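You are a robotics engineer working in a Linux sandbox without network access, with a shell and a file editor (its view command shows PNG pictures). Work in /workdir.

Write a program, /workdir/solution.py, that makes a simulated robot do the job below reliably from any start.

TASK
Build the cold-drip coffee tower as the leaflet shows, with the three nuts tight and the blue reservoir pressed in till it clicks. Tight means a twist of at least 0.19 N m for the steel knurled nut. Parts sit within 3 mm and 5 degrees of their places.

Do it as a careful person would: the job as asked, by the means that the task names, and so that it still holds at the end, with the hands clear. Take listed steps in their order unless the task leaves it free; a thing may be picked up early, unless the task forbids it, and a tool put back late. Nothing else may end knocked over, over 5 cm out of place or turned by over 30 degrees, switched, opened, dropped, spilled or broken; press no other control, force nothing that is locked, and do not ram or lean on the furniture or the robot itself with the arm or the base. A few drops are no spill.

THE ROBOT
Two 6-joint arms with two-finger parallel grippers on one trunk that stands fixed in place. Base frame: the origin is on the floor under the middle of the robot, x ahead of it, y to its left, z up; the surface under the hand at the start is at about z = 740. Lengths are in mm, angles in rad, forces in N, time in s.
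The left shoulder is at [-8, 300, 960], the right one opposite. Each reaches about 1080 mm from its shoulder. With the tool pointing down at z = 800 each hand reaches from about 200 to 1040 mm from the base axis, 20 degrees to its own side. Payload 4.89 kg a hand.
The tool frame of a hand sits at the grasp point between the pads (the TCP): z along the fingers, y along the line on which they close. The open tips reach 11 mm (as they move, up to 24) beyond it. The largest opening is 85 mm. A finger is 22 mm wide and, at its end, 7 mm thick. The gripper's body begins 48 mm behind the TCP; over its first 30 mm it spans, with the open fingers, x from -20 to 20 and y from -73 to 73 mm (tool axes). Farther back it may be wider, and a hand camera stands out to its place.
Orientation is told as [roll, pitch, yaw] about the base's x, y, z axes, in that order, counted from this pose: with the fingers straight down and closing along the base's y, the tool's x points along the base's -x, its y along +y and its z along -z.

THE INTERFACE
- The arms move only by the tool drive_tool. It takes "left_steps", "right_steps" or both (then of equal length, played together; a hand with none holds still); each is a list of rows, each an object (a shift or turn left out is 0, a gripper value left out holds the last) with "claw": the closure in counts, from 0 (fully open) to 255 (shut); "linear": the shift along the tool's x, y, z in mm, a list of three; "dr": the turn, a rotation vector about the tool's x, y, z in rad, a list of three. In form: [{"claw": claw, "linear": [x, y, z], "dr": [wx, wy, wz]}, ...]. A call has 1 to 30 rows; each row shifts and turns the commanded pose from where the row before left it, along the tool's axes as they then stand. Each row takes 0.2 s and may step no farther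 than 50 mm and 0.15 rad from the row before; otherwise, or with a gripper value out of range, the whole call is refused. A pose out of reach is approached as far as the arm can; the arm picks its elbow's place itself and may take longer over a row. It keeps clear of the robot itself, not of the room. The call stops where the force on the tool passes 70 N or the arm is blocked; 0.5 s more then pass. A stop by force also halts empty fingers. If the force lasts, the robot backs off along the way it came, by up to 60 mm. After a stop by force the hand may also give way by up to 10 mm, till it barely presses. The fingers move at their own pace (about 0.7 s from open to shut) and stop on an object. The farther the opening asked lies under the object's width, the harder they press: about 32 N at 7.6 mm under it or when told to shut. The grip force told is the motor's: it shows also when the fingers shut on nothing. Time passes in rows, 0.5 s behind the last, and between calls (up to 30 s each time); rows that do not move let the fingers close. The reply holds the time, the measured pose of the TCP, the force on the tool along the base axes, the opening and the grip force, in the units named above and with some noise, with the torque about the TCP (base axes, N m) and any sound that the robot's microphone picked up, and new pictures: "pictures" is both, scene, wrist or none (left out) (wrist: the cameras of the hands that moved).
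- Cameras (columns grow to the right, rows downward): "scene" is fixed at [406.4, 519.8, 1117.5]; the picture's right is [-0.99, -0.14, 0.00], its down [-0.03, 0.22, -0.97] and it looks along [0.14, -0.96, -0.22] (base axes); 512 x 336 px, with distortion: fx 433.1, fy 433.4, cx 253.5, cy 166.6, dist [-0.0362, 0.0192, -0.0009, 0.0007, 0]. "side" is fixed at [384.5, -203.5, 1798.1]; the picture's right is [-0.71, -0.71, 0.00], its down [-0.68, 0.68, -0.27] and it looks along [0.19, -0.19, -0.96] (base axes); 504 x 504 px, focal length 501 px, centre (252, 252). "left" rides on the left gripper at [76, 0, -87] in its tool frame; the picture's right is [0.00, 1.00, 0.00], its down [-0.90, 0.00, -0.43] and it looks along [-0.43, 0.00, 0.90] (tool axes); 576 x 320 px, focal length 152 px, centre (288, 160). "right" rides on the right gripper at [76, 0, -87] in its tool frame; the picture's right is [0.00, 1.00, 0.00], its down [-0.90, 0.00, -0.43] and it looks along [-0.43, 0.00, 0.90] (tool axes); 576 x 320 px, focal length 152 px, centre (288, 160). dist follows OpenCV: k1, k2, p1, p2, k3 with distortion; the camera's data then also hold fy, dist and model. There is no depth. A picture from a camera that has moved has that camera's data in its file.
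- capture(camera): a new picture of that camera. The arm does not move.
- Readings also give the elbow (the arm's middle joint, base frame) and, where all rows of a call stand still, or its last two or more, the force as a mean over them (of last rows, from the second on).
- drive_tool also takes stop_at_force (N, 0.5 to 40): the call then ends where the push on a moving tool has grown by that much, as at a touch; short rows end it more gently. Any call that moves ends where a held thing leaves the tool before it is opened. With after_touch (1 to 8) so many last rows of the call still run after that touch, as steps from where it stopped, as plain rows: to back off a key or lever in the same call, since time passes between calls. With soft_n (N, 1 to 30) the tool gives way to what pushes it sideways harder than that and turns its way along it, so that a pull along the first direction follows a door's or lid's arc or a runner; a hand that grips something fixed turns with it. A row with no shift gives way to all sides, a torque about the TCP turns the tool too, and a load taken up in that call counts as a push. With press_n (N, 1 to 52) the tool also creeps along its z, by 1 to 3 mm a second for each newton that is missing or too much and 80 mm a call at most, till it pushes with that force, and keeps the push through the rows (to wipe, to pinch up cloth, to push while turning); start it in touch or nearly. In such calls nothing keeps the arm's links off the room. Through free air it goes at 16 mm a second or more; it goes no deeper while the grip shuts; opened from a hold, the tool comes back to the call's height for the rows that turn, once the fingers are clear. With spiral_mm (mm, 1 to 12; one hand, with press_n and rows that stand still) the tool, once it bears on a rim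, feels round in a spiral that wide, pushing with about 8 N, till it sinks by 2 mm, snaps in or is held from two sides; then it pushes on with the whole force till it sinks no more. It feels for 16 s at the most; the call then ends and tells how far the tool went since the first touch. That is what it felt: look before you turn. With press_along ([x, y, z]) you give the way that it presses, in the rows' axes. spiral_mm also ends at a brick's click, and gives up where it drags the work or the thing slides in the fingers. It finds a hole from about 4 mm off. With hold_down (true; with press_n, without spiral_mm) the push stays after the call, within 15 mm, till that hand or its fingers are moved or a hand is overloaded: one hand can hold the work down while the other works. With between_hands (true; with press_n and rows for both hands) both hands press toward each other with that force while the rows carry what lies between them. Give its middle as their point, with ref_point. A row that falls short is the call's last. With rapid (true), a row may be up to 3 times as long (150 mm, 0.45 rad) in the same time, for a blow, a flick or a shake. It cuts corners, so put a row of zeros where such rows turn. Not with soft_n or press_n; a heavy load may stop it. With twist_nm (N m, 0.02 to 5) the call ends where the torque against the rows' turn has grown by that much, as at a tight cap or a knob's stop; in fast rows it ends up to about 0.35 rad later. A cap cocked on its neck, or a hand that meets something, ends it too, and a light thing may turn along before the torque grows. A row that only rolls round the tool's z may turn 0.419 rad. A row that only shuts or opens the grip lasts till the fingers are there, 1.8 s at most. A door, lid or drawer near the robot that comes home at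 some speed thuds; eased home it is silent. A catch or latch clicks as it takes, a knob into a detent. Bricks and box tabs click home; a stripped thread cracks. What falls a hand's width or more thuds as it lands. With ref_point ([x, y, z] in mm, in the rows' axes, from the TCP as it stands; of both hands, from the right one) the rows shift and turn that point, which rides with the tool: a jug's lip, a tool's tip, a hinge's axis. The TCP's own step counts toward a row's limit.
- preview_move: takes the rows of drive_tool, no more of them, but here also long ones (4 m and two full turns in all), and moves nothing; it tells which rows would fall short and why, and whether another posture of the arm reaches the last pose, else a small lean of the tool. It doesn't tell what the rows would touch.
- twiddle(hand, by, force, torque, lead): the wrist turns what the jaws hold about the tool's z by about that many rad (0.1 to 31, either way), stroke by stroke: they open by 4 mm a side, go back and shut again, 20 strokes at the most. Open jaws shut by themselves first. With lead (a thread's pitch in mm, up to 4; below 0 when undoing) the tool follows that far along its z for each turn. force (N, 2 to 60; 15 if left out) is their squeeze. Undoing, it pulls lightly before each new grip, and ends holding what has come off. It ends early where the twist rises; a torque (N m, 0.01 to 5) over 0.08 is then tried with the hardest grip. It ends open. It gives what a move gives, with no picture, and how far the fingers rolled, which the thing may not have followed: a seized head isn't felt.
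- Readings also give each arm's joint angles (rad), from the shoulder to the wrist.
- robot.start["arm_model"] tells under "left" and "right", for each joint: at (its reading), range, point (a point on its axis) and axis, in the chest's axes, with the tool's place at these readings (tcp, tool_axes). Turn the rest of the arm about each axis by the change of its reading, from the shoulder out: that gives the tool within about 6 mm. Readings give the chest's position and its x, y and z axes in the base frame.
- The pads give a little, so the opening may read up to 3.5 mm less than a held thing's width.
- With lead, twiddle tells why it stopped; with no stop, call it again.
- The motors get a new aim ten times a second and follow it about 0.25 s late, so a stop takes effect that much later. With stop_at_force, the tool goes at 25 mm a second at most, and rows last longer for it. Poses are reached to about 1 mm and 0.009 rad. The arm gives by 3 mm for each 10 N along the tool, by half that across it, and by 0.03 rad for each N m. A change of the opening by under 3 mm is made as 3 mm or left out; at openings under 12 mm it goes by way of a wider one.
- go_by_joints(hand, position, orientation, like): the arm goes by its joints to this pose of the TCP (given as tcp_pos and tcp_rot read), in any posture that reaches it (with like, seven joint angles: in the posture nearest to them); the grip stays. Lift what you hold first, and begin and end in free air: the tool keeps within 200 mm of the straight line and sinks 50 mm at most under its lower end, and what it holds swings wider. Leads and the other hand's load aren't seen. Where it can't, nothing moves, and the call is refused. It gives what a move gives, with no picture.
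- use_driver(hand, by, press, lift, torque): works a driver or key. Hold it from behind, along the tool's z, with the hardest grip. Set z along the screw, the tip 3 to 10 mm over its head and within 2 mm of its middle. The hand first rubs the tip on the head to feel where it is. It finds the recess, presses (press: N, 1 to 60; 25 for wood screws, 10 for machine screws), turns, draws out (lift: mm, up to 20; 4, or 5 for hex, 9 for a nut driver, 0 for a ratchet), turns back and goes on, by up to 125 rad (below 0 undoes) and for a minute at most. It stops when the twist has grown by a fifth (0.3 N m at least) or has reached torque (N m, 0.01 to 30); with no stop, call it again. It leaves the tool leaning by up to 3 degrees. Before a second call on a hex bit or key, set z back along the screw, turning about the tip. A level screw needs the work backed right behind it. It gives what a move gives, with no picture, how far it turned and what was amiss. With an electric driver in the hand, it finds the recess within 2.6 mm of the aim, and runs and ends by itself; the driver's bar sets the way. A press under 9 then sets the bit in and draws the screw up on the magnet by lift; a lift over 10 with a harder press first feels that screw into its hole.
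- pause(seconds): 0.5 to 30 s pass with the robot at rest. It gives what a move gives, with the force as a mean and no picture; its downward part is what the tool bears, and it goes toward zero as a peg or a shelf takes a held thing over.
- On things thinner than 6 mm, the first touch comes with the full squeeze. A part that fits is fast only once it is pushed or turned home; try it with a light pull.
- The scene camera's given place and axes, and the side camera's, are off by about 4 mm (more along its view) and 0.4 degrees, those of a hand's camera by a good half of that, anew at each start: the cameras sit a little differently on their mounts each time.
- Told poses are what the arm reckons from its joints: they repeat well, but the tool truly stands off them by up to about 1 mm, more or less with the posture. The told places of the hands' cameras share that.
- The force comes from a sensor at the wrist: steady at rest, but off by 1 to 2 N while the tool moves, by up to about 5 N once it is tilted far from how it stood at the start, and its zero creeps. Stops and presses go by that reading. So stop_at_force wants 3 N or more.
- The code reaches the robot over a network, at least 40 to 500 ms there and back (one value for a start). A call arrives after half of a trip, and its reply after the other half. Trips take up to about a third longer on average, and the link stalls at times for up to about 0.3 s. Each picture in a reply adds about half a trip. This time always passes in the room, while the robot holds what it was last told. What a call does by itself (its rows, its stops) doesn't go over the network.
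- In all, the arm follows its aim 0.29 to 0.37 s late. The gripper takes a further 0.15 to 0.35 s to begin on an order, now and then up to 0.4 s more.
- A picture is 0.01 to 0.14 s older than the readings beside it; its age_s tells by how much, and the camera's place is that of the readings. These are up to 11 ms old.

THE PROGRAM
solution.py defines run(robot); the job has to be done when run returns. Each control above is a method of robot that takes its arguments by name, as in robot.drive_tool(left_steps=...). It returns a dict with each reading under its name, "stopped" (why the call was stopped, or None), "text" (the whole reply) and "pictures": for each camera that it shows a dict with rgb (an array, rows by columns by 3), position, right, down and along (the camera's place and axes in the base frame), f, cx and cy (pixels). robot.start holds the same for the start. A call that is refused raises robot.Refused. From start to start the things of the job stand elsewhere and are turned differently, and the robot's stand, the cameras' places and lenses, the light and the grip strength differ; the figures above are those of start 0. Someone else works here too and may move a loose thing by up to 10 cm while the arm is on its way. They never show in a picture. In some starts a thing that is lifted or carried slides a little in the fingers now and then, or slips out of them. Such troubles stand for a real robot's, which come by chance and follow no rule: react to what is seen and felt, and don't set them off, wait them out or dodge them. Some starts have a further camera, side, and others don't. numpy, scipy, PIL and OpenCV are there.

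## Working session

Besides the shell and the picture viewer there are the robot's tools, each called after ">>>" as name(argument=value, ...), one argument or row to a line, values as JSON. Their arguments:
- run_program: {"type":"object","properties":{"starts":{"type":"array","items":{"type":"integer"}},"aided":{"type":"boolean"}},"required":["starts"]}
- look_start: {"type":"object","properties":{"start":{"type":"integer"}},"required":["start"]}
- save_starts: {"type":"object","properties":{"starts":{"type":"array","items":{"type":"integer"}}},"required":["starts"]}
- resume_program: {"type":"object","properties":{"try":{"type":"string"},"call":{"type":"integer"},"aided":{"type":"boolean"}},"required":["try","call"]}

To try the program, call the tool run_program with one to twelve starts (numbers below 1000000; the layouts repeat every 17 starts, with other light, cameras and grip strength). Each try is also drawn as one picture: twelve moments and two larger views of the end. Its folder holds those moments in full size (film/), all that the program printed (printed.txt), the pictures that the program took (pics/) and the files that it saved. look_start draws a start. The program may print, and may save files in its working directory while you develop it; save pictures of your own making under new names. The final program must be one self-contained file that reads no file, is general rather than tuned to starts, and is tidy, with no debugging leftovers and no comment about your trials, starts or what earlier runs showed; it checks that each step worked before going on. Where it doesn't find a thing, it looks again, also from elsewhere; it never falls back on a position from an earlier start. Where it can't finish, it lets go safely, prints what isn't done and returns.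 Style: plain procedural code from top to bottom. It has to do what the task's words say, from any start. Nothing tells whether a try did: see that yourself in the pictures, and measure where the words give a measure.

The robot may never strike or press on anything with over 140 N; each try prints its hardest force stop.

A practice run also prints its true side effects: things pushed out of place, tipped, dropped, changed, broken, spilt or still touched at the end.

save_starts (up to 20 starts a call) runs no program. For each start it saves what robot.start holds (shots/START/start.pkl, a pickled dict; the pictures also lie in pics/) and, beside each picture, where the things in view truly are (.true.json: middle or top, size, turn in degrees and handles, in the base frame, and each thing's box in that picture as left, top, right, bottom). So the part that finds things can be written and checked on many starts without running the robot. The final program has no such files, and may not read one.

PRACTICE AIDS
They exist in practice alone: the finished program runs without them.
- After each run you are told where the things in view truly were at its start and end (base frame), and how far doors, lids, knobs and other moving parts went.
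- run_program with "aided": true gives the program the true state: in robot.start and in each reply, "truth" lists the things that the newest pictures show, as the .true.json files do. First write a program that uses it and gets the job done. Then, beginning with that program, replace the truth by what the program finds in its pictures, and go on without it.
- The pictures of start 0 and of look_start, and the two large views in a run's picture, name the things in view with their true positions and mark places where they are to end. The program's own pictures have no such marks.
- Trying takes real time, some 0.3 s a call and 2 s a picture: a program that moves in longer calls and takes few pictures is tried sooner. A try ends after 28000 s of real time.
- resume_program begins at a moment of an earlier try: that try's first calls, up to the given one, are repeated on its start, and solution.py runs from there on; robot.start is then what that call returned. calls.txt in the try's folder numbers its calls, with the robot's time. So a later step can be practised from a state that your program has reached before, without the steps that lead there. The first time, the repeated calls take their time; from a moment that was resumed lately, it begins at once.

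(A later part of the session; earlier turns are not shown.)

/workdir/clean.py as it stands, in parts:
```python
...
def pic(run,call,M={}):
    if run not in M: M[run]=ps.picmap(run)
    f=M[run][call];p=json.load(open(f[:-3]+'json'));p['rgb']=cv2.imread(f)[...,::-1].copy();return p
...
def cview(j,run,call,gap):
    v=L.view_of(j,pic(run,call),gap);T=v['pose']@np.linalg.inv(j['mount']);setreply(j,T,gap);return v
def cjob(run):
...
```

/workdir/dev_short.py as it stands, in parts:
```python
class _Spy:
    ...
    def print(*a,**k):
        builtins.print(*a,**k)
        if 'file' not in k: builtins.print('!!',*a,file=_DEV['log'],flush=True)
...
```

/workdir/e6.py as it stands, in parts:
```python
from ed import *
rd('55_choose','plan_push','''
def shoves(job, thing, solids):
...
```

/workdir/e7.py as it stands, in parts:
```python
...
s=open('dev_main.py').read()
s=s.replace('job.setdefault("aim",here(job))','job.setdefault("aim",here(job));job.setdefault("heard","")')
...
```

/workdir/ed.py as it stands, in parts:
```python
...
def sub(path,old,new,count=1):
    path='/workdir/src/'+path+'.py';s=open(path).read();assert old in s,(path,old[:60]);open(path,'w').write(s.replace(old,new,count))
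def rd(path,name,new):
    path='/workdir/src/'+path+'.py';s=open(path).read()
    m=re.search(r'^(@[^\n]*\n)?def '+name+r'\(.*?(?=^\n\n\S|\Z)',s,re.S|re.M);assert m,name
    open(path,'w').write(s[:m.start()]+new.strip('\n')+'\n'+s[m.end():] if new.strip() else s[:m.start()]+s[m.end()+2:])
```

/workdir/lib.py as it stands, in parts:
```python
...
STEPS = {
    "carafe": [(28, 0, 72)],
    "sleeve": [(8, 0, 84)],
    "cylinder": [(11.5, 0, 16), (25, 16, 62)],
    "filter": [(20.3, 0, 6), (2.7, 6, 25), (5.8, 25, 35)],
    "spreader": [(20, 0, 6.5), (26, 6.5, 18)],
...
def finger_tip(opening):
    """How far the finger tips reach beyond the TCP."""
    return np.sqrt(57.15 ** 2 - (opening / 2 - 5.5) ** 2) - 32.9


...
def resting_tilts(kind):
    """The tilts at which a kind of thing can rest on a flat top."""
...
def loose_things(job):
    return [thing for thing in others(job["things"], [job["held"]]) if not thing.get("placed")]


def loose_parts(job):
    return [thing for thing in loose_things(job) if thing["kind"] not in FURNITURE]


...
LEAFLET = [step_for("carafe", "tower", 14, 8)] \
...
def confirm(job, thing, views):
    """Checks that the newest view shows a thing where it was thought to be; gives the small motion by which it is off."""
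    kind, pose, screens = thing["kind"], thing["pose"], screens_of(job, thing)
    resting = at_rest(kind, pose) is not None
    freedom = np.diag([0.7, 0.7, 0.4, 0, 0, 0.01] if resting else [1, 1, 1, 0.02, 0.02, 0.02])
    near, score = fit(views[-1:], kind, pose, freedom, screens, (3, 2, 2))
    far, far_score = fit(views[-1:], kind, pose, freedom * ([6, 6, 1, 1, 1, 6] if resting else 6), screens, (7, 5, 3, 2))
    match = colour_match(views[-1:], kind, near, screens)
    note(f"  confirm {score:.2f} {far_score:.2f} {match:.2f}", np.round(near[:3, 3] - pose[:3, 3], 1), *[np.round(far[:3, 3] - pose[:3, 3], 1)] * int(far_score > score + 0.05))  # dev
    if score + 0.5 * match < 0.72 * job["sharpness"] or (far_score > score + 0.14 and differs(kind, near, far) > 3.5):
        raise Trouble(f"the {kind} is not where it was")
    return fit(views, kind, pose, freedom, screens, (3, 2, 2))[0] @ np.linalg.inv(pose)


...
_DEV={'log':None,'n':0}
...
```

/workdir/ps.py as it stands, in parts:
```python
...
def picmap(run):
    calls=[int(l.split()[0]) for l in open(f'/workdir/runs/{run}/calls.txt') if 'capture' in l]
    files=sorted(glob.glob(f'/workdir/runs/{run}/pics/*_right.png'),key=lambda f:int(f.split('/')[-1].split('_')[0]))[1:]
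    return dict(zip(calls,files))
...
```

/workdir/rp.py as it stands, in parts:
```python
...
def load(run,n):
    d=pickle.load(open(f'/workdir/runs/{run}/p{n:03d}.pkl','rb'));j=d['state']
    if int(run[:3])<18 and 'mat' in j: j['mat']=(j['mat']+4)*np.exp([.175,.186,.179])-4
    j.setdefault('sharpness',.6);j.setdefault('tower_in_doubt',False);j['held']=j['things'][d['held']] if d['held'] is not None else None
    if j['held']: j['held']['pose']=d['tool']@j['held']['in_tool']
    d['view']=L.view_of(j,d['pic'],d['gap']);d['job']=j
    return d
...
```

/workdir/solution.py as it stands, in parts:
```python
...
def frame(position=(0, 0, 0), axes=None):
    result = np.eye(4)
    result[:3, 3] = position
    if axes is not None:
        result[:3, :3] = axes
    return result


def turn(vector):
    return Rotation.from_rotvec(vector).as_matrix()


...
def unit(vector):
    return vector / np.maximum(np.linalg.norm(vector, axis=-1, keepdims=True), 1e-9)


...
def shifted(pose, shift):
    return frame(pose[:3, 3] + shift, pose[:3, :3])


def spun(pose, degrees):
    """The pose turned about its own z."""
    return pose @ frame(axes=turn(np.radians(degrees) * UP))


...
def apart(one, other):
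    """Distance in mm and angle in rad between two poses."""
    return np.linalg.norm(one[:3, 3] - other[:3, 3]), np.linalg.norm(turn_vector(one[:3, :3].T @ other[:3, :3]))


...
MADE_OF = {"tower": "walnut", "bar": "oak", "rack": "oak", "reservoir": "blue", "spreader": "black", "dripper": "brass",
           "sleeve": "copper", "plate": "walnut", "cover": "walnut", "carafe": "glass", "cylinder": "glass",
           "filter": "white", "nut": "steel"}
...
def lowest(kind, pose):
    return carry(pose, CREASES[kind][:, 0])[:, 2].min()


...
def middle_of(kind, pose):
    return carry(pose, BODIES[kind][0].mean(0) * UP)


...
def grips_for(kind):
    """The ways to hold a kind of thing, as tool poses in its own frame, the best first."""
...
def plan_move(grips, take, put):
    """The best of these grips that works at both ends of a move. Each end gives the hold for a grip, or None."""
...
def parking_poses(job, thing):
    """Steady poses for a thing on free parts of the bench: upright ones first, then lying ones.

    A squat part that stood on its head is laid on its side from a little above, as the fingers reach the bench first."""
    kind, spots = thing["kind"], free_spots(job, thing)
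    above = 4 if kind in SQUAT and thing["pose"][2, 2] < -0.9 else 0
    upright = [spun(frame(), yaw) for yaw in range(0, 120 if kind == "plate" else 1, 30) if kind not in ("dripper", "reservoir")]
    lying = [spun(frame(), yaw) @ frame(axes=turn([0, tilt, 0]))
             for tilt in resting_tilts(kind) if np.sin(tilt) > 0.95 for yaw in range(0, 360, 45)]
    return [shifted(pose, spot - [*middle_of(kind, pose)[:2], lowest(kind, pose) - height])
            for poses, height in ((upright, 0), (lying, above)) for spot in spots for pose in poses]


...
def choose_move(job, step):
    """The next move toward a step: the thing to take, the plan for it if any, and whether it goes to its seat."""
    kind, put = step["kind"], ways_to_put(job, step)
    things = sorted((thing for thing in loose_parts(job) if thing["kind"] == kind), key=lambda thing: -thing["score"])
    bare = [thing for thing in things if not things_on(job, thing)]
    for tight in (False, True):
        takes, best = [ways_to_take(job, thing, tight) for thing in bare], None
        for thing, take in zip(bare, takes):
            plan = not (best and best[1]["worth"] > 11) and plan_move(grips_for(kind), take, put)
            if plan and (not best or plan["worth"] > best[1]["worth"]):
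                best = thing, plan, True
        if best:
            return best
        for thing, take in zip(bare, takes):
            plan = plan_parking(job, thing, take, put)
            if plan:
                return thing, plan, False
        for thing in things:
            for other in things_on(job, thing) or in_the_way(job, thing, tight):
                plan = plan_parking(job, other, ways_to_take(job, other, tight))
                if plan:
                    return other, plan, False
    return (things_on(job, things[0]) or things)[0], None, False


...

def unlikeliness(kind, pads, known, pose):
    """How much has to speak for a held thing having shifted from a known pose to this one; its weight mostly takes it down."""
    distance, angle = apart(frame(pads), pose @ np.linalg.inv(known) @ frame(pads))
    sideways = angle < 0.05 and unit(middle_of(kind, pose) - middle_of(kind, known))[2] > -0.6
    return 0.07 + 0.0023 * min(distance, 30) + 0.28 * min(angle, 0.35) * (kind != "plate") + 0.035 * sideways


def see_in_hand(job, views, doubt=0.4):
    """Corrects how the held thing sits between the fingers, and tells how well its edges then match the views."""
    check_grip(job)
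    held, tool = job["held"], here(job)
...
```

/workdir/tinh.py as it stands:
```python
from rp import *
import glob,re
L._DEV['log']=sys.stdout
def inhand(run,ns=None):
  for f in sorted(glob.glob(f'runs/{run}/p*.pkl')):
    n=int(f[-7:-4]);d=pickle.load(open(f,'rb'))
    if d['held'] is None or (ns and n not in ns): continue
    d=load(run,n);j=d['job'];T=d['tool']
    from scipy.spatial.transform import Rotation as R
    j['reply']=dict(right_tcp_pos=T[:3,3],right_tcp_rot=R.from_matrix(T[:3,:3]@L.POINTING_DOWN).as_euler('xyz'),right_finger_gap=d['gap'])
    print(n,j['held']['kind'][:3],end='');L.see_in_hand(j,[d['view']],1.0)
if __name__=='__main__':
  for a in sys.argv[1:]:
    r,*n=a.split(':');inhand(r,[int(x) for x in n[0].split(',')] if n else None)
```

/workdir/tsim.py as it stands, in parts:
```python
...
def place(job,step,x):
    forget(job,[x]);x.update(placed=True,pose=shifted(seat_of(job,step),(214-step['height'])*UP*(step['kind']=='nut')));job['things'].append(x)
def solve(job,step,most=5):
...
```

```bash
cd /workdir && grep -n -A22 "^def resting_tilts" src/35_find.py; grep -n -A14 "^def at_rest" src/35_find.py; python3 -c "
from lib import *
for k in STEPS: print(k, np.round(np.degrees(resting_tilts(k))))
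"; grep -n "in hand" runs/024_start110/log.txt | head -20; cat ed.py
```

```text
87:def resting_tilts(kind):
88-    """The tilts at which a kind of thing can rest on a flat top."""
89-    if kind not in STEPS:
90-        return [0.0]
91-    profile = np.array([[side * radius, z] for radius, *ends in STEPS[kind] for z in ends for side in (-1, 1)], float)
92-    faces = ConvexHull(profile).equations
93-    tilts = np.unique(np.round(np.arccos(-faces[:, 1]), 3))
94-    return tilts[:2] if kind == "sleeve" else tilts
95-
96-
97-def resting_poses(kind):
98-    """The ways that a kind of thing can rest, with its middle over the origin."""
99-    period = 1 if kind in STEPS else 180 if kind in ("bar", "rack") else 120
100-    for tilt in list(resting_tilts(kind)) + ([1.05, 2.05] if kind in ("reservoir", "cylinder", "carafe") else []):
101-        for yaw in range(0, 360, 20) if np.sin(tilt) > 0.01 else range(0, period, 10):
102-            pose = spun(frame(), yaw) @ frame(axes=turn([0, tilt, 0]))
103-            middle = middle_of(kind, pose)
104-            yield shifted(pose, [-middle[0], -middle[1], -lowest(kind, pose)])
105-
106-
107-def perches(kind):
108-    """Heights over the table at which its lowest point may be: on the table, a plate, the rack, the base or the bar."""
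109-    if kind in FURNITURE:
219:def at_rest(kind, pose):
220-    """The pose set exactly on the face and the perch that it nearly rests on; None if it is propped up."""
221-    tilt = np.arccos(np.clip(pose[2, 2], -1, 1))
222-    nearest = min(resting_tilts(kind), key=lambda resting: abs(resting - tilt))
223-    middle = middle_of(kind, pose)
224-    change = turn((nearest - tilt) * unit(np.cross(UP, pose[:3, 2])))
225-    level = frame(middle + change @ (pose[:3, 3] - middle), change @ pose[:3, :3])
226-    drop = min((lowest(kind, level) - TABLE - perch for perch in perches(kind)), key=abs)
227-    return shifted(level, -drop * UP) if abs(nearest - tilt) < 0.1 and abs(drop) < 3.5 else None
228-
229-
230-def best_views(views, kind, pose):
231-    body = carry(pose, BODIES[kind][0])
232-    worth = [in_sight(view, body, []).mean() / np.linalg.norm(view["pose"][:3, 3] - body[0]) for view in views]
233-    return [views[index] for index in np.argsort(worth)[:-7:-1]]
carafe [  0.  90. 180.]
sleeve [ 0. 90.]
cylinder [  0.  50.  90. 180.]
filter [  0.  90. 117. 180.]
spreader [  0.  47.  90. 180.]
nut [  0.  62.  90. 180.]
dripper [  0.  53.  63.  90. 180.]
reservoir [  0.  31.  90. 180.]
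cover [  0.  43.  90. 142. 180.]
11:  in hand 0.42 [ 0.5 -0.2 -0.2]
14:  in hand 0.38 [ 0.   0.  -0.1]
18:  in hand 0.45 [-0.  -0.  -0.1]
import re
def sub(path,old,new,count=1):
    path='/workdir/src/'+path+'.py';s=open(path).read();assert old in s,(path,old[:60]);open(path,'w').write(s.replace(old,new,count))
def rd(path,name,new):
    path='/workdir/src/'+path+'.py';s=open(path).read()
    m=re.search(r'^(@[^\n]*\n)?def '+name+r'\(.*?(?=^\n\n\S|\Z)',s,re.S|re.M);assert m,name
    open(path,'w').write(s[:m.start()]+new.strip('\n')+'\n'+s[m.end():] if new.strip() else s[:m.start()]+s[m.end()+2:])
```

```bash
cd /workdir && python3 - <<'E'
from ed import *
rd('60_act','unlikeliness','''
def unlikeliness(kind, pads, known, pose):
    """How much has to speak for a held thing having shifted from a known pose to this one.

    Its weight mostly takes it down, and the faint outline of clear glass is easily taken for a swing."""
    distance, angle = apart(frame(pads), pose @ np.linalg.inv(known) @ frame(pads))
    sideways = angle < 0.05 and unit(middle_of(kind, pose) - middle_of(kind, known))[2] > -0.6
    per_angle = {"plate": 0, "carafe": 1.0, "cylinder": 0.6}.get(kind, 0.28)
    return 0.07 + 0.0023 * min(distance, 30) + min(per_angle * angle, 0.1) + 0.035 * sideways
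''')
sub('55_choose','''    """Steady poses for a thing on free parts of the bench: upright ones first, then lying ones.
''','''    """Steady poses for a thing on free parts of the bench: upright ones first, then lying ones, then tilted as it is.
''')
sub('55_choose','''    return [shifted(pose, spot - [*middle_of(kind, pose)[:2], lowest(kind, pose) - height])
            for poses, height in ((upright, 0), (lying, above)) for spot in spots for pose in poses]''','''    tilted = [spun(frame(), yaw) @ frame(axes=turn([0, tilt, 0])) for tilt in resting_tilts(kind)[1:]
              if np.sin(tilt) < 0.95 and abs(np.cos(tilt) - thing["pose"][2, 2]) < 0.02 for yaw in range(0, 360, 90)]
    return [shifted(pose, spot - [*middle_of(kind, pose)[:2], lowest(kind, pose) - height])
            for poses, height in ((upright, 0), (lying, above), (tilted, 0)) for spot in spots for pose in poses]''')
sub('55_choose','''    """The next move toward a step: the thing to take, the plan for it if any, and whether it goes to its seat."""
''','''    """The next move toward a step: the thing to take, the plan for it if any, and whether it goes to its seat.

    A nut that has fallen over is stood up first, as only the bench sets it square enough for its thread."""
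''')
sub('55_choose','''            plan = not (best and best[1]["worth"] > 11) and plan_move(grips_for(kind), take, put)
''','''            ready = kind != "nut" or thing["pose"][2, 2] > 0.999
            plan = ready and not (best and best[1]["worth"] > 11) and plan_move(grips_for(kind), take, put)
''')
E
./mk final; cp final_023.py solution.py; cat ps.py rp.py; cat tflip3.py; cat runs/023_start110/printed.txt; cat runs/023_start114/printed.txt
```

```text
import cv2,sys,numpy as np,json,glob
def picmap(run):
    calls=[int(l.split()[0]) for l in open(f'/workdir/runs/{run}/calls.txt') if 'capture' in l]
    files=sorted(glob.glob(f'/workdir/runs/{run}/pics/*_right.png'),key=lambda f:int(f.split('/')[-1].split('_')[0]))[1:]
    return dict(zip(calls,files))
def sheet(run,ns,box=(208,80,368,240),k=2,cols=5,gain=1.4,out='v/a.png'):
    ims=[];M=picmap(run)
    for n in ns:
        im=cv2.imread(M[n]);x0,y0,x1,y1=box
        im=cv2.convertScaleAbs(cv2.resize(im[y0:y1,x0:x1],None,fx=k,fy=k,interpolation=cv2.INTER_CUBIC),alpha=gain)
        p=json.load(open(M[n][:-3]+'json'))['position']
        cv2.putText(im,f'{n} {p[0]:.0f},{p[1]:.0f},{p[2]:.0f}',(3,14),0,.45,(255,0,0),1);ims.append(im)
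    ims+=[0*ims[0]]*(-len(ims)%cols);cv2.imwrite(out,np.vstack([np.hstack(ims[i:i+cols]) for i in range(0,len(ims),cols)]))
if __name__=='__main__': sheet(sys.argv[1],list(map(int,sys.argv[2:])),gain=1.15)
from viz import *
def load(run,n):
    d=pickle.load(open(f'/workdir/runs/{run}/p{n:03d}.pkl','rb'));j=d['state']
    if int(run[:3])<18 and 'mat' in j: j['mat']=(j['mat']+4)*np.exp([.175,.186,.179])-4
    j.setdefault('sharpness',.6);j.setdefault('tower_in_doubt',False);j['held']=j['things'][d['held']] if d['held'] is not None else None
    if j['held']: j['held']['pose']=d['tool']@j['held']['in_tool']
    d['view']=L.view_of(j,d['pic'],d['gap']);d['job']=j
    return d
def crop(view,things,box=(168,60,408,260),k=2.6,gain=1.5,screens=True):
    x0,y0,x1,y1=box;im=cv2.convertScaleAbs(cv2.resize(view['rgb'][y0:y1,x0:x1,::-1].copy(),None,fx=k,fy=k,interpolation=cv2.INTER_CUBIC),alpha=gain)
    for t in things:
        P=L.outline(t['kind'],t['pose'],view['pose'][:3,3])[0];P=P[L.in_sight(view,P,L.solids_for([o for o in things if o is not t]))]
        for q in (L.project(view,P)-[x0,y0]+.5)*k-.5: cv2.circle(im,(int(q[0]*8),int(q[1]*8)),6,(0,255,0),-1,cv2.LINE_AA,3)
    return im
def show(run,ns,cols=2,**k):
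    ims=[]
    for n in ns:
        d=load(run,n);ims.append(crop(d['view'],[t for t in d['job']['things']],**k));cv2.putText(ims[-1],str(n),(3,14),0,.5,(255,255,0),1)
    sheet(ims,cols)
if __name__=='__main__': show(sys.argv[1],list(map(int,sys.argv[2:])))
from rp import *
import glob,os,re
# upright vs upended scores for spreaders in close views
for run in sys.argv[1:]:
    txt=open(f'runs/{run}/log.txt').read();o=[]
    for m in re.finditer(r'spreader (?:final|park) [^\n]*tilt (\d+)[^\n]*\n(?:  feel[^\n]*\n)*  pic (\d+)\n  confirm[^\n]*\n(?:  feel[^\n]*\n)*  pic (\d+)',txt):
        ds=[load(run,int(m.group(k))) for k in (2,3)];j=ds[1]['job'];T=ds[1]['tool']
        t=min((t for t in j['things'] if t['kind']=='spreader' and not t.get('placed')),key=lambda t:np.linalg.norm((t['pose'][:3,3]-T[:3,3])[:2]))
        tr=[x['tilt'] for x in ds[1]['truth'] if 'spreader' in x['name'] and np.linalg.norm(np.array(x['centre'])-L.middle_of('spreader',t['pose']))<15]
        S=L.screens_of(j,t);V=[d['view'] for d in ds]
        up=L.upended('spreader',t['pose']);up=L.shifted(up,(L.lowest('spreader',t['pose'])-L.lowest('spreader',up))*L.UP)
        a=L.fit(V,'spreader',t['pose'],L.SLIDING,S,(4,3,2));b=L.fit(V,'spreader',up,L.SLIDING,S,(4,3,2))
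        o.append(f"{m.group(1)}>{tr} {a[1]:.2f}/{b[1]:.2f}")
    print(run,'; '.join(o))
carafe: the carafe has shifted so that the hand has no room
carafe: the carafe has shifted so that the hand has no room
carafe: the carafe has shifted so that the hand has no room
carafe: the carafe has shifted so that the hand has no room
carafe: the carafe has shifted so that the hand has no room
carafe: the carafe has shifted so that the hand has no room
carafe: the carafe has shifted so that the hand has no room
carafe: the carafe has shifted so that the hand has no room
The tower is built.
plate: the fingers met something at the plate
nut: the nut is not between the fingers
nut: the nut does not screw down
nut: the nut stands the other way up
nut: the nut stands the other way up
nut: the fingers cannot get at the nut
nut: the fingers cannot get at the nut
nut: the fingers cannot get at the nut
nut: the fingers cannot get at the nut
nut: the fingers cannot get at the nut
nut: the fingers cannot get at the nut
Giving up: the nut could not be fitted. Not fitted: nut, dripper, reservoir, cover.
```

```bash
cd /workdir && sed -n 28,75p runs/023_start110/calls.txt | cut -c1-170; grep -c . runs/023_start110/calls.txt; head -30 runs/024_start110/log.txt | cut -c1-200; ls runs/024_start110 | head -30
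```

```text
28 66.0 s drive_tool
29 68.9 s drive_tool
30 69.0 s capture
31 72.8 s drive_tool
32 73.0 s capture
33 76.4 s drive_tool
34 78.5 s drive_tool
35 80.1 s drive_tool
36 83.0 s drive_tool
37 83.1 s capture
38 88.0 s drive_tool
39 88.2 s capture
40 89.7 s drive_tool
41 96.5 s drive_tool
42 100.2 s drive_tool
43 100.3 s capture
44 107.6 s drive_tool
45 108.8 s drive_tool
46 113.8 s drive_tool
47 113.9 s capture
48 119.5 s drive_tool
49 121.6 s drive_tool
50 123.0 s drive_tool
51 124.9 s drive_tool
52 126.9 s drive_tool
53 128.3 s drive_tool
54 130.6 s drive_tool
55 130.7 s capture
56 135.4 s drive_tool
57 135.6 s capture
58 139.5 s drive_tool
59 139.6 s capture
60 140.9 s drive_tool
61 145.6 s drive_tool
62 145.8 s capture
63 151.2 s drive_tool
64 151.3 s capture
65 157.1 s drive_tool
66 157.3 s capture
67 161.9 s drive_tool
68 162.1 s capture
69 164.7 s drive_tool
70 170.1 s drive_tool
71 170.3 s capture
72 174.1 s drive_tool
73 174.3 s capture
74 177.7 s drive_tool
75 180.0 s drive_tool
976
sharpness 0.51 261.0
search bar1.12 rac0.85 res1.11t90 spr0.90 dri1.08 sle1.03 sle1.01 sle0.98 sle0.93 sle0.88 sle0.87 pla1.12 pla1.08 cov1.13 car0.82 cyl0.85 fil0.89 nut0.88 nut0.68 nut0.53 []
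== step 0 call 27
carafe final 0 10/7 [ 553. -472.  740.] tilt 0 t=34
  pic 12
  confirm 0.47 0.46 0.78 [ 0.2 -0.  -0. ]
  pic 13
  confirm 0.42 0.43 0.79 [ 0.5 -0.1  0. ]
  grip gap 56.0 of 56 [-0.53 -0.14  0.46]
  pic 14
  in hand 0.42 [ 0.5 -0.2 -0.2]
  sag 25 30 0
  pic 15
  in hand 0.38 [ 0.   0.  -0.1]
  tower 0.60 [-0.1  0.6  0.6] [-0.     0.002  0.004]
  sag 25 0 0
  pic 16
  in hand 0.45 [-0.  -0.  -0.1]
  tower 0.58 [ 0.  -0.5  0.9] [-0.001  0.001 -0.001]
  poke [ 0.2  0.3 -5.8]
  feel [0.1 0.1 5.1] [-0.6  0.3  0.9] stopped in row
  down -0.8T
  seat [ 0.3  0.2 -0.8]
  opened 62.0 [-0.68 -0.02  0.46]
  pic 17
  tower 0.56 [-0.5 -0.2 -0. ] [ 0.     0.001 -0.006]
  tower 0.51 [-0.4 -0.2  0. ] [ 0.     0.001 -0.006]
  seen 0.88 rest 0.89 [0.5 0.9 0.4] 1.2 tilt 0.8
  seated TRUE [-0.9  0.8  0. ] t0
!! The tower is built.
calls.txt
film
film.png
log.txt
p000.pkl
p001.pkl
p002.pkl
p003.pkl
p004.pkl
p005.pkl
p006.pkl
p007.pkl
p008.pkl
p009.pkl
p010.pkl
p011.pkl
p012.pkl
p013.pkl
p014.pkl
p015.pkl
p016.pkl
p017.pkl
pics
printed.txt
solution.py
state0.pkl
```

```bash
cd /workdir && ./mk >/dev/null; cp final_023.py solution.py; cat > t110.py <<'E'
from clean import *
import copy
L._DEV['log']=sys.stdout
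def old(kind,pads,known,pose):
    distance, angle = L.apart(L.frame(pads), pose @ np.linalg.inv(known) @ L.frame(pads))
    sideways = angle < 0.05 and L.unit(L.middle_of(kind, pose) - L.middle_of(kind, known))[2] > -0.6
    return 0.07 + 0.0023 * min(distance, 30) + 0.28 * min(angle, 0.35) * (kind != "plate") + 0.035 * sideways
new=L.unlikeliness
run='023_start110';M=ps.picmap(run)
calls=[l.split() for l in open(f'runs/{run}/calls.txt')]
for name,f in (('old',old),('new',new)):
    L.unlikeliness=f
    for seq in ([37,39,43],):
        d=load('024_start110',14);j=d['job']
        for k,c in enumerate(seq):
            v=cview(j,run,c,56.0);print(name,c,end='');L.see_in_hand(j,[v],1.0 if k==0 else .4)
E
python3 t110.py; python3 tinh.py 022_start86:15,16,17 022_start82:52,53 022_start87:14 020_start58:47 022_start83:72
```

```text
old 37  in hand 0.40 [ 0.3 -0.1 -0.1]
old 39  in hand 0.38 [ 0. -0. -0.]
old 43  in hand 0.58 [-0.1  0.  -0.2]
new 37  in hand 0.40 [ 0.3 -0.1 -0.1]
new 39  in hand 0.38 [ 0. -0. -0.]
new 43  in hand 0.58 [-0.1  0.  -0.2]
15 car  in hand 0.49 [ 0.3 -0.  -0.2]
16 car  in hand 0.57 [ 0.1 -0.  -0.4]
17 car  in hand 0.26 [-0.1 -0.   0.1] -> #2 +0.06 [-0.6 -0.4 -2.5] a0.01
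52 cyl  in hand 0.56 [ 0.1 -0.1 -0.2]
53 cyl  in hand 0.64 [ 0.1  0.  -0. ]
14 car  in hand 0.37 [ 0.1 -0.1  0.3] -> #6 +0.14 [  0.4  -0.1 -13.2] a0.01
47 cyl  in hand 0.20 [-0.  -0.1 -0. ] -> #6 +0.11 [  0.2   0.  -15.7] a0.01
72 cyl  in hand 0.27 [-0.2  0.   0.2] -> #3 +0.14 [ 0.7 -0.1 -5.8] a0.00
```

```bash
cd /workdir && cat >> t110.py <<'E'
print('----')
caps=[int(c[0]) for c in calls if c[-1]=='capture']
import io
rng=np.random.default_rng(0)
d0=load('024_start110',14);T0=d0['job']['held']['in_tool'].copy()
sel=[]
for c in caps[:110]:
    p=pic(run,c);
    if np.linalg.norm(np.array(p['position'][:2])-d0['job']['home'][:2])<130 and p['position'][2]<900 and c>36: sel.append(c)
print(sel)
for c in sel[:9]:
  for name,f in (('old',old),('new',new)):
    L.unlikeliness=f;out=[]
    for k in range(6):
        rng=np.random.default_rng(k);j=d0['job'];j['held']['in_tool']=j['held']['gripped']=L.shifted(T0,rng.normal(0,.5,3)*[1,0,1]);L._DEV['log']=s=io.StringIO()
        v=cview(j,run,c,56.0);L.see_in_hand(j,[v],.4);t=s.getvalue().strip();out.append(t.split('->')[1].split('[')[0]+t.split()[-1] if '->' in t else '-')
    print(c,name,out)
E
python3 t110.py | sed -n '/----/,$p'
```

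```text
----
[]
```

```bash
cd /workdir && python3 - <<'E'
from clean import *
run='023_start110'
M=ps.picmap(run)
print([(c,*np.round(pic(run,c)['position']).astype(int).tolist()) for c in list(M)[12:60]])
E
```

```text
[(30, 474, -450, 988), (32, 474, -450, 920), (37, 475, -450, 989), (39, 582, -243, 1119), (43, 550, -295, 910), (47, 494, -437, 994), (55, 678, -320, 978), (57, 652, -191, 927), (59, 534, -259, 928), (62, 650, -322, 976), (64, 424, -220, 887), (66, 672, -77, 887), (68, 849, -334, 888), (71, 483, -433, 987), (73, 482, -434, 920), (78, 482, -434, 989), (81, 495, -437, 995), (89, 678, -321, 979), (91, 651, -192, 928), (93, 534, -258, 929), (96, 649, -322, 976), (98, 425, -220, 887), (100, 672, -77, 887), (102, 850, -334, 886), (105, 484, -434, 987), (107, 483, -434, 920), (112, 482, -434, 988), (115, 495, -435, 995), (123, 717, -480, 1014), (125, 627, -480, 987), (127, 536, -480, 987), (129, 447, -480, 987), (131, 416, -495, 999), (133, 415, -314, 999), (135, 417, -235, 988), (137, 537, -294, 1117), (139, 677, -315, 1117), (142, 678, -268, 978), (144, 652, -398, 928), (146, 534, -330, 929), (149, 649, -267, 975), (151, 617, -454, 932), (153, 416, -256, 887), (155, 840, -369, 887), (158, 482, -434, 986), (160, 483, -434, 920), (165, 483, -434, 989), (168, 495, -437, 995)]
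```

```bash
cd /workdir && sed -i 's/^for c in sel\[:9\]:/for c in [43,47,78,81,112,115,165,168]:/' t110.py && sed -i 's/L.see_in_hand(j,\[v\],.4);t=/L.see_in_hand(j,[v],1.0 if c in (78,112,165) else .4);t=/' t110.py && python3 t110.py | sed -n '/----/,$p'
```

```text
----
[]
43 old ['-', '-', '-', ' #26 +0.03 a0.12', '-', '-']
43 new ['-', '-', '-', '-', '-', '-']
47 old ['-', '-', '-', ' #26 +0.08 a0.10', '-', '-']
47 new ['-', '-', '-', ' #26 +0.01 a0.10', '-', '-']
78 old ['-', '-', '-', ' #27 +0.05 a0.10', '-', '-']
78 new ['-', '-', '-', '-', '-', '-']
81 old ['-', ' #26 +0.00 a0.13', '-', ' #27 +0.13 a0.10', '-', '-']
81 new ['-', '-', '-', ' #26 +0.06 a0.12', '-', '-']
112 old ['-', '-', '-', ' #27 +0.02 a0.10', '-', '-']
112 new ['-', '-', '-', '-', '-', '-']
115 old ['-', '-', '-', ' #27 +0.08 a0.10', '-', '-']
115 new ['-', '-', '-', ' #26 +0.01 a0.12', '-', '-']
165 old [' #26 +0.03 a0.10', ' #26 +0.03 a0.10', ' #26 +0.00 a0.12', ' #27 +0.05 a0.10', '-', '-']
165 new ['-', '-', '-', '-', '-', '-']
168 old [' #27 +0.05 a0.10', ' #27 +0.04 a0.10', ' #26 +0.02 a0.10', ' #27 +0.14 a0.10', '-', '-']
168 new ['-', '-', '-', ' #27 +0.06 a0.10', '-', '-']
```

```bash
cd /workdir && python3 - <<'E'
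from ed import *
rd('60_act','unlikeliness','''
def unlikeliness(kind, pads, known, pose):
    """How much has to speak for a held thing having shifted from a known pose to this one.

    Its weight mostly takes it down, and the faint outline of clear glass is easily taken for a swing."""
    distance, angle = apart(frame(pads), pose @ np.linalg.inv(known) @ frame(pads))
    sideways = angle < 0.05 and unit(middle_of(kind, pose) - middle_of(kind, known))[2] > -0.6
    swing = 0.28 * min(angle, 0.35) * (kind != "plate") + 0.14 * (MADE_OF[kind] == "glass" and angle > 0.04)
    return 0.07 + 0.0023 * min(distance, 30) + swing + 0.035 * sideways
''')
E
./mk >/dev/null; cp final_023.py solution.py; python3 t110.py | sed -n '/----/,$p' | grep new; cat par.sh; cat tmc3.py | head -40
```

```text
43 new ['-', '-', '-', '-', '-', '-']
47 new ['-', '-', '-', '-', '-', '-']
78 new ['-', '-', '-', '-', '-', '-']
81 new ['-', '-', '-', ' #21 +0.04 a0.00', '-', '-']
112 new ['-', '-', '-', '-', '-', '-']
115 new ['-', '-', '-', '-', '-', '-']
165 new ['-', '-', '-', '-', '-', '-']
168 new ['-', '-', '-', ' #21 +0.04 a0.00', '-', '-']
#!/bin/bash
# usage: par.sh script.py a b c d ...   (splits args over 2 procs)
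export OMP_NUM_THREADS=1 OPENBLAS_NUM_THREADS=1; S=$1; shift; A=(); B=(); i=0
for x in "$@"; do if ((i++%2)); then B+=($x); else A+=($x); fi; done
python3 $S ${A[@]} > /tmp/o1 2>&1 & python3 $S ${B[@]} > /tmp/o2 2>&1; wait; cat /tmp/o1 /tmp/o2
from tsim import *
import copy,os
KIND=os.environ["KIND"]
def states(s):
    f=f'data/states{s}.pkl'
    if os.path.exists(f): return pickle.load(open(f,'rb'))
    job=layout(s);out=[]
    for i,step in enumerate(LEAFLET):
        for _ in range(5):
            try: x,p,final=choose_move(job,step)
            except Trouble: x,final=next(x for x in loose_parts(job) if x['kind']==step['kind']),True
            if x['kind']==step['kind']: out.append((i,[t is x for t in job['things']].index(True),copy.deepcopy(job)))
            if final: break
            x['pose']=p['put']['pose']
        place(job,step,x)
    pickle.dump(out,open(f,'wb'));return out
def dropped(seed):
    rng=np.random.default_rng(seed);s=int(rng.choice([k for k in range(17) if k in(1,2,7,8,13,15)]));S=[q for q in states(s) if q[2]["things"][q[1]]["kind"]==KIND]
    i,n,job=S[rng.integers(len(S))];x=job['things'][n];k=x['kind'];tl=resting_tilts(k)
    side=[t for t in tl if np.sin(t)>.3]
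    pu={'sleeve':.0,'nut':.3,'dripper':0,'reservoir':0,'cylinder':.1,'carafe':.6,'filter':.7,'spreader':.7,'cover':.7,'plate':1}[k]
    tilt=np.pi
    sol=solids_for(others(job['things'],[x]))+room_solids(job);c0=middle_of(k,x['pose'])
    for _ in range(200):
        pose=spun(frame(),rng.uniform(0,360))@frame(axes=turn([0,tilt,0]));c=c0[:2]+rng.normal(0,30 if tilt==0 else 55,2)
        pose=shifted(pose,np.r_[c-middle_of(k,pose)[:2],TABLE-lowest(k,pose)])
        P=carry(pose,skin_points(k))
        if min(distance_to(o,P).min() for o in sol)>0.5 and on_bench(job['home'],np.r_[c,TABLE]): break
    x['pose']=pose
    return s,i,job,x,tilt
if __name__=='__main__':
  for seed in map(int,sys.argv[1:]):
    s,i,job,x,tilt=dropped(seed);c=middle_of(x['kind'],x['pose'])-job['home'];ax=x['pose'][:2,2].copy();t=time.time()
    for o in loose_parts(job):
        if o['kind']==x['kind'] and o is not x: o['kind']='_'+o['kind']
    for k in list(SOLIDS): 
        if k[0]!='_':
            for D in (SOLIDS,STEPS,BODIES,CREASES,HANDLES,HOLES):
                if k in D: D['_'+k]=D[k]
    ok,txt=solve(job,LEAFLET[i])
```

```bash
cd /workdir && tail -5 tmc3.py; diff tmc.py tmc3.py; time (KIND=nut timeout 550 ./par.sh tmc3.py $(seq 0 15))
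```

```text
        if k[0]!='_':
            for D in (SOLIDS,STEPS,BODIES,CREASES,HANDLES,HOLES):
                if k in D: D['_'+k]=D[k]
    ok,txt=solve(job,LEAFLET[i])
    print(seed,'OK ' if ok else 'BAD',f"L{s} #{i} {x['kind'][:3]} t{np.degrees(tilt):.0f} at {c[0]:.0f},{c[1]:.0f} ax{np.degrees(np.arctan2(ax[1],ax[0])):.0f}",txt,f'{time.time()-t:.0f}s',flush=True)
2a3
> KIND=os.environ["KIND"]
17c18
<     rng=np.random.default_rng(seed);s=int(rng.choice([k for k in range(17) if k!=13]));S=states(s)
---
>     rng=np.random.default_rng(seed);s=int(rng.choice([k for k in range(17) if k in(1,2,7,8,13,15)]));S=[q for q in states(s) if q[2]["things"][q[1]]["kind"]==KIND]
21c22
<     u=rng.uniform();tilt=0 if u<pu else np.pi if (u>.9 and k in('nut','spreader','cylinder','carafe')) else rng.choice(side)
---
>     tilt=np.pi
Traceback (most recent call last):
  File "/workdir/tmc3.py", line 40, in <module>
    ok,txt=solve(job,LEAFLET[i])
           ~~~~~^^^^^^^^^^^^^^^^
  File "/workdir/tsim.py", line 12, in solve
    try: x,p,final=choose_move(job,step)
                   ~~~~~~~~~~~^^^^^^^^^^
  File "/workdir/lib.py", line 1609, in choose_move
    plan = plan_parking(job, thing, take, put)
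  File "/workdir/lib.py", line 1559, in plan_parking
    grips, stopgaps = [grip for grip in grips_for(kind) if take(grip)], []
                                                           ~~~~^^^^^^
  File "/workdir/lib.py", line 1519, in hold
    if job["failed"].count((kind, grip["lean"])) > 1 + tight:
       ~~~^^^^^^^^^^
KeyError: 'failed'
Traceback (most recent call last):
  File "/workdir/tmc3.py", line 40, in <module>
    ok,txt=solve(job,LEAFLET[i])
           ~~~~~^^^^^^^^^^^^^^^^
  File "/workdir/tsim.py", line 12, in solve
    try: x,p,final=choose_move(job,step)
                   ~~~~~~~~~~~^^^^^^^^^^
  File "/workdir/lib.py", line 1609, in choose_move
    plan = plan_parking(job, thing, take, put)
  File "/workdir/lib.py", line 1559, in plan_parking
    grips, stopgaps = [grip for grip in grips_for(kind) if take(grip)], []
                                                           ~~~~^^^^^^
  File "/workdir/lib.py", line 1519, in hold
    if job["failed"].count((kind, grip["lean"])) > 1 + tight:
       ~~~^^^^^^^^^^
KeyError: 'failed'
real	0m0.593s
user	0m1.075s
sys	0m0.076s
```

```bash
cd /workdir && sed -i 's/^    ok,txt=solve(job,LEAFLET\[i\])/    job["failed"]=[];ok,txt=solve(job,LEAFLET[i])/' tmc.py tmc2.py tmc3.py; time (KIND=nut timeout 550 ./par.sh tmc3.py $(seq 0 15))
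```

```text
0 OK  L15 #14 nut t180 at -108,-329 ax97  nut>P193L 130:6/6 nut>P205 30:10/8 nut 0:10/10 5s
2 OK  L15 #13 nut t180 at -51,-288 ax107  cov>P250 15:10/10 nut>P175L -130:6/6 nut>P175 30:10/8 nut 0:10/10 6s
4 OK  L13 #14 nut t180 at -38,-94 ax-176  nut>P235L 130:6/6 nut>P235 -56:9/7 nut 0:10/10 4s
6 OK  L7 #13 nut t180 at -103,-182 ax44  nut>P175L -130:6/6 nut>P175 30:10/8 nut 0:10/10 6s
8 OK  L13 #13 nut t180 at -201,-269 ax-5  nut>P235L 130:6/6t nut>P235 -56:9/7 nut 0:10/10 3s
10 OK  L13 #14 nut t180 at -173,-115 ax75  nut>P235L 130:6/6 nut>P235 -56:9/7 nut 0:10/10 5s
12 OK  L8 #13 nut t180 at -344,-286 ax126  nut>P190L 130:6/6 nut>P190 38:8/8 nut 0:10/10 5s
14 OK  L1 #14 nut t180 at 226,-209 ax-102  PUSH101/25 nut>P190L 130:6/6 nut>P505 -56:9/7 nut 0:10/10 11s
1 OK  L7 #13 nut t180 at -101,-284 ax-18  nut>P175L 130:6/6 nut>P175 30:10/8 nut 0:10/10 5s
3 OK  L13 #12 nut t180 at -70,-184 ax85  nut>P235L -130:6/6 nut>P235 -56:9/7 nut 0:10/10 4s
5 OK  L13 #14 nut t180 at -144,-107 ax-69  nut>P235L 130:6/6 nut>P235 -56:9/7 nut 0:10/10 5s
7 BAD L15 #14 nut t180 at -158,-384 ax-37  NONE 11s
9 OK  L7 #14 nut t180 at -259,-135 ax103  nut>P175L 130:6/6 nut>P190 30:10/8 nut 0:10/10 6s
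11 OK  L1 #12 nut t180 at -78,-179 ax53  nut>P175L 130:6/6 nut>P505 30:10/8 nut 0:10/10 5s
13 OK  L15 #14 nut t180 at -197,-111 ax-52  nut>P193L 130:6/6 nut>P205 30:10/8 nut 0:10/10 6s
15 BAD L15 #14 nut t180 at -222,-386 ax-66  NONE 5s
real	1m0.122s
user	1m46.378s
sys	0m0.101s
```

```bash
cd /workdir && grep -n "^BENCH_FRONT\|WALL *=\|WALL," src/*.py | head -3; cat > t114.py <<'E'
from clean import *
import tsim,time
job=cjob('023_start114');job['failed']=[]
for step in L.LEAFLET[:14]:
    xs=[x for x in L.loose_parts(job) if x['kind']==step['kind']]
    tsim.place(job,step,xs[0])
print([(t['kind'],np.round(t['pose'][:3,3]).tolist()) for t in L.loose_things(job)])
x=next(t for t in L.loose_parts(job) if t['kind']=='nut')
for c in ([850,-346],[860,-340],[845,-352]):
    x['pose']=L.frame([*c,759],L.turn([0,np.pi,0]));t=time.time()
    import copy;j=copy.deepcopy(job)
    print(tsim.solve(j,L.LEAFLET[14],6),time.time()-t)
E
python3 t114.py
```

```text
src/35_find.py:26:BENCH_FRONT, LEAFLET_FOOT, WALL, NEIGHBOUR = -350.0, 256.0, -400.0, (-85.0, 127.0)
src/55_choose.py:162:        return np.mean(np.minimum(room, 30) + 0.2 * np.minimum(y - WALL, 200) + np.minimum(x - BENCH_FRONT, 50))
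[('bar', [788.0, -416.0, 740.0]), ('rack', [530.0, -479.0, 740.0]), ('reservoir', [932.0, -387.0, 768.0]), ('dripper', [685.0, -349.0, 740.0]), ('cover', [702.0, -442.0, 740.0]), ('nut', [915.0, -529.0, 740.0])]
(True, ' nut>P190L -150:6/6 nut>P175L -130:6/6 nut>P190 30:10/8 nut 0:10/10') 8.947893381118774
(True, ' nut>P175L -130:6/6 nut>P190 30:10/8 nut 0:10/10') 6.063749313354492
(True, ' nut>P190L -150:6/6 nut>P175L -130:6/6 nut>P190 30:10/8 nut 0:10/10') 8.809887170791626
```

```bash
cd /workdir && time (timeout 570 ./par.sh tmc.py $(seq 100 179) | awk '{print}' > /tmp/mc_new.txt); grep -c OK /tmp/mc_new.txt; grep -v " OK " /tmp/mc_new.txt; grep ">" /tmp/mc_new.txt | grep " OK " | cut -c1-170
```

```text
75
132 BAD L14 #2 sle t90 at -162,-363 ax-12  PUSH14/25 NONE 38s
154 BAD L4 #10 sle t90 at -256,-378 ax0  NONE 19s
113 BAD L4 #1 sle t90 at -141,-367 ax-7  NONE 15s
171 BAD L12 #2 sle t90 at -118,-347 ax-7  PUSH72/45 PUSH72/45 PUSH86/45 PUSH86/25 cov>P175 15:10/10 LOOP 60s
173 BAD L14 #1 sle t90 at -316,-313 ax101  NONE 17s
100 OK  L12 #14 nut t62 at -213,-41 ax15  nut>P190 46:9/8 nut 0:10/10 1s
104 OK  L11 #14 nut t62 at -160,-97 ax45  nut>P190 46:9/8 nut 0:10/10 1s
114 OK  L2 #14 nut t0 at -109,-304 ax0  nut>P190 30:9/9 nut 0:10/10 2s
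124 OK  L15 #14 nut t90 at -99,-301 ax-91  nut>P193L 110:9/9 nut>P205 30:6/8 nut 0:10/10 4s
126 OK  L4 #0 car t180 at -34,-123 ax-169  car>P190L 110:10/10 car>P235 38:10/10 car 0:10/7 25s
128 OK  L11 #12 nut t90 at -101,-164 ax145  nut>P190 30:6/8 nut 0:10/10 1s
140 OK  L10 #13 nut t90 at -208,-377 ax169  PUSH23/45 PUSH43/45 nut>P190 -56:5/7 nut 0:10/10 11s
146 OK  L15 #14 nut t90 at -213,-139 ax122  nut>P205 -56:5/7 nut 0:10/10 1s
150 OK  L8 #0 car t180 at -38,-113 ax-96  car>P160L 110:10/10 car>P280 30:10/10 car 0:10/7 24s
158 OK  L6 #17 cov t90 at -113,-312 ax-146  cov>P241L 110:10/10 cov 30:10/10 2s
164 OK  L8 #1 sle t90 at -105,-256 ax-16  sle>P220 -90:6/9 sle 38:10/8 10s
170 OK  L12 #14 nut t180 at 172,-301 ax45  res>P143L 110:10/10 nut>P175L -130:6/6 nut>P175 30:10/8 nut 0:10/10 8s
172 OK  L5 #3 sle t90 at -118,-327 ax-107  sle>P202L -130:5/6 sle 46:6/7 17s
103 OK  L8 #5 cyl t90 at 149,-195 ax104  cyl>P280 -70:10/10 cyl 0:10/10 2s
105 OK  L4 #12 nut t180 at -104,-202 ax35  nut>P514L -130:6/6 nut>P235 -56:9/7 nut 0:10/10 5s
115 OK  L10 #13 nut t62 at -159,-149 ax-64  nut>P190 46:9/8 nut 0:10/10 1s
127 OK  L8 #1 sle t90 at -89,-355 ax32  cov>P280 15:10/10 sle 38:6/8 16s
137 OK  L7 #15 dri t90 at -9,-297 ax-76  dri>P160L 110:7/10 dri 70:6/6 2s
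139 OK  L7 #7 spr t0 at 122,-310 ax0  spr>P175 30:6/8 spr 0:10/7 2s
141 OK  L6 #13 nut t180 at -315,-179 ax-144  nut>P268L 130:6/6 nut>P505 38:8/8 nut 0:10/10 4s
143 OK  L15 #7 spr t180 at -253,-188 ax-178  spr>P175L 130:6/10 spr 15:6/6 2s
147 OK  L0 #17 cov t90 at -68,-211 ax-162  cov>P190 46:10/6 cov 0:10/10 3s
151 OK  L11 #8 sle t90 at -181,-327 ax-105  _sl>P520 15:10/10 sle>P232L -56:6/6 sle -70:6/8 36s
155 OK  L1 #6 fil t117 at -181,-259 ax-128  fil>P175L -150:7/10 fil>P505 30:10/10 fil 0:10/5 6s
159 OK  L15 #14 nut t62 at -195,-108 ax104  nut>P205 46:9/8 nut 0:10/10 1s
161 OK  L16 #8 sle t90 at -129,-253 ax-19  res>P128L 90:10/10 sle -70:6/8 26s
real	7m5.078s
user	13m21.480s
sys	0m0.181s
```

```bash
cd /workdir && for r in runs/0{19,20,21,22,23}_*; do s=$(grep -v "tower is built" $r/printed.txt | sed 's/the //; s/is not between the fingers/SLIP/; s/is not where it was/MOVED/' | cut -c1-50 | uniq -c | awk '{$1=($1>1?$1"x":"")}1' | tr '\n' ';'); echo "${r#runs/}: $s"; done | cut -c1-330
```

```text
019_start17:  CRASH ValueError('operands could not be broadcast;
019_start18: 
019_start2:  carafe: carafe MOVED; sleeve: stopped in row 8 (right hand): held thing;2x spreader: spreader MOVED;4x plate: plate SLIP; nut: stopped in row 5 (right hand): held thing lef; dripper: dripper MOVED; CRASH SystemExit('dev abort');
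019_start22:  CRASH ValueError('operands could not be broadcast;
019_start27: 
019_start28:  plate: reservoir has shifted so that the hand has;
019_start31: 
019_start36: 2x plate: plate SLIP; nut: nut MOVED;7x dripper: no clear way; CRASH SystemExit('dev abort');
019_start41:  reservoir: fingers met something at the reservoir;
019_start42: 
019_start7:  carafe: carafe MOVED; spreader: stopped in row 2 (right hand): held thin;2x reservoir: fingers met something at the reservoir;
019_start8:  carafe: carafe SLIP; sleeve: sleeve MOVED; nut: nut finds no way in; cover: stopped in row 8 (right hand): held thing l;
020_start39:  carafe: tower is not seen where it should be; carafe: stopped in row 18 (right hand): held thing; carafe: stopped in row 30 (right hand): force on t; carafe: stopped in row 15 (right hand): force on t; carafe: stopped in row 5 (right hand): force on th; carafe: stopped in row 4 (right hand): force on th; carafe: st
020_start48: 
020_start51: 
020_start53: 
020_start55: 
020_start58: 
020_start60:  plate: stopped in row 4 (right hand): held thing l; cylinder: cylinder MOVED;
020_start62: 
020_start64: 
020_start67: 
021_start39:  sleeve: stopped in row 5 (right hand): held thing; filter: filter SLIP; nut: stopped in row 10 (right hand): held thing le; nut: stopped in row 6 (right hand): held thing lef; nut: nut stands the other way up; nut: nut MOVED;
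021_start56:  sleeve: stopped in row 5 (right hand): held thing; plate: stopped in row 3 (right hand): held thing l; reservoir: reservoir does not click in;
021_start68:  carafe: carafe MOVED;
021_start69: 
021_start70:  carafe: carafe MOVED; spreader: stopped in row 5 (right hand): held thin; sleeve: stopped in row 7 (right hand): held thing;
021_start71:  nut: stopped in row 4 (right hand): held thing lef; nut: stopped in row 8 (right hand): held thing lef; cover: stopped in row 5 (right hand): held thing l;
021_start73:  plate: plate SLIP; reservoir: reservoir does not click in;
021_start75: 
021_start77:  reservoir: reservoir MOVED;
021_start81:  carafe: stopped in row 8 (right hand): held thing;
022_start82:  carafe: carafe SLIP; nut: stopped in row 7 (right hand): held thing lef; nut: stopped in row 8 (right hand): held thing lef;
022_start83:  carafe: carafe MOVED; carafe: stopped in row 4 (right hand): held thing;
022_start84: 
022_start85: 
022_start86:  carafe: carafe has shifted so that the hand has no; plate: stopped in row 6 (right hand): held thing l;
022_start87:  nut: stopped in row 18 (right hand): held thing le;7x nut: no nut is to be found; CRASH SystemExit('dev abort');
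022_start88:  nut: nut SLIP;
022_start89:  carafe: carafe MOVED;
022_start90: 
022_start91:  plate: fingers met something at the plate; nut: stopped in row 12 (right hand): held thing le; dripper: stopped in row 6 (right hand): held thing;
023_start110: 8x carafe: carafe has shifted so that the hand has no;
023_start111:  nut: stopped in row 24 (right hand): held thing le;
023_start112:  carafe: carafe MOVED;
023_start113:  plate: plate MOVED;
023_start114:  plate: fingers met something at the plate; nut: nut SLIP; nut: nut does not screw down;2x nut: nut stands the other way up;6x nut: fingers cannot get at the nut; Giving up: nut could not be fitted. Not fitted: nu;
023_start115: 
023_start116:  filter: filter MOVED; nut: stopped in row 5 (right hand): held thing lef; nut: stopped in row 7 (right hand): held thing lef;
023_start117:  plate: plate MOVED;
023_start118: 
023_start119:  spreader: spreader SLIP;
```

```bash
cd /workdir && python3 - <<'E'
from lib import *
for g in grips_for('nut'):
    if g['lean']==0: print(np.round(g['tool'][:3,3],1), 'tip z', round(g['tool'][2,3]-finger_tip(g['width']),1), round(g['cost'],2))
E
for r in 021_start39 021_start71 022_start82 022_start87 022_start88 022_start91; do echo "## $r"; grep -B9 "^!! nut: \(stopped\|the nut is not bet\)" runs/$r/log.txt | grep -v "pic \|sag\|confirm\|way up" | cut -c1-130; done
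```

```text
[ 0.   0.  24.3] tip z 0.5 1.76
[ 0.   0.  30.3] tip z 6.5 2.48
[ 0.   0.  33.8] tip z 10.0 3.28
## 021_start39
LOSTTEST free11 64 err 0.9 t 16
== step 12 call 504
nut final 0 10/10 [ 478. -279.  740.] tilt 0 t=1240
  grip gap 23.2 of 24.6 [0.37 0.13 1.1 ]
!! nut: stopped in row 10 (right hand): the held thing left the tool; the commanded pose is now the measured one
--
  seated TRUE [ 0.1 -0.6  0. ] t0
== step 13 call 560
nut final 0 6/10 [ 650. -414.  740.] tilt 0 t=1535
  grip gap 24.7 of 24.6 [ 0.76 -0.15  0.81]
!! nut: stopped in row 6 (right hand): the held thing left the tool; the commanded pose is now the measured one
## 021_start71
nut final 0 10/10 [ 474. -272.  740.] tilt 0 t=1221
  grip gap 23.1 of 24.6 [-1.01  0.21  0.81]
  in hand 0.80 [ 0.1 -0.   0.1]
!! nut: stopped in row 4 (right hand): the held thing left the tool; the commanded pose is now the measured one
--
nut final 0 10/10 [ 497. -280.  740.] tilt 0 t=1540
  grip gap 23.1 of 24.6 [-1.36  0.5   0.19]
  in hand 0.71 [0.1 0.  0.1]
!! nut: stopped in row 8 (right hand): the held thing left the tool; the commanded pose is now the measured one
## 022_start82
  seated TRUE [14.1  0.2  0. ] t0
== step 12 call 480
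nut final 0 10/10 [ 476. -194.  740.] tilt 0 t=942
  grip gap 23.2 of 24.6 [-1.05  1.3  -0.18]
!! nut: stopped in row 7 (right hand): the held thing left the tool; the commanded pose is now the measured one
--
nut park 15 10/10 [ 707. -512.  740.] tilt 0 t=1002
  grip gap 24.8 of 24.6 [-0.72  1.37  0.24]
  in hand 0.66 [ 0.3 -0.3  0.3]
!! nut: stopped in row 8 (right hand): the held thing left the tool; the commanded pose is now the measured one
## 022_start87
nut park 30 9/9 [ 598. -586.  740.] tilt 0 t=1314
  grip gap 23.1 of 24.6 [ 0.7  -0.88 -0.54]
  in hand 0.73 [-0.1 -0.1  0. ]
!! nut: stopped in row 18 (right hand): the held thing left the tool; the commanded pose is now the measured one
## 022_start88
  grip gap 23.2 of 24.6 [ 0.29 -0.02 -1.43]
  in hand 0.66 [ 0.1 -0.1  0.1]
  in hand 0.63 [0.1 0.  0.1]
  feel [ 0.5 -0.2 22.5] [ 0.7 -0.3 -1.9] stopped in row
!! nut: the nut is not between the fingers
## 022_start91
nut park 38 8/8 [ 902. -536.  740.] tilt 0 t=1516
  grip gap 24.8 of 24.6 [ 3.99 -1.24  1.3 ]
  in hand 0.68 [-0.1 -0.  -0.2]
!! nut: stopped in row 12 (right hand): the held thing left the tool; the commanded pose is now the measured one
```

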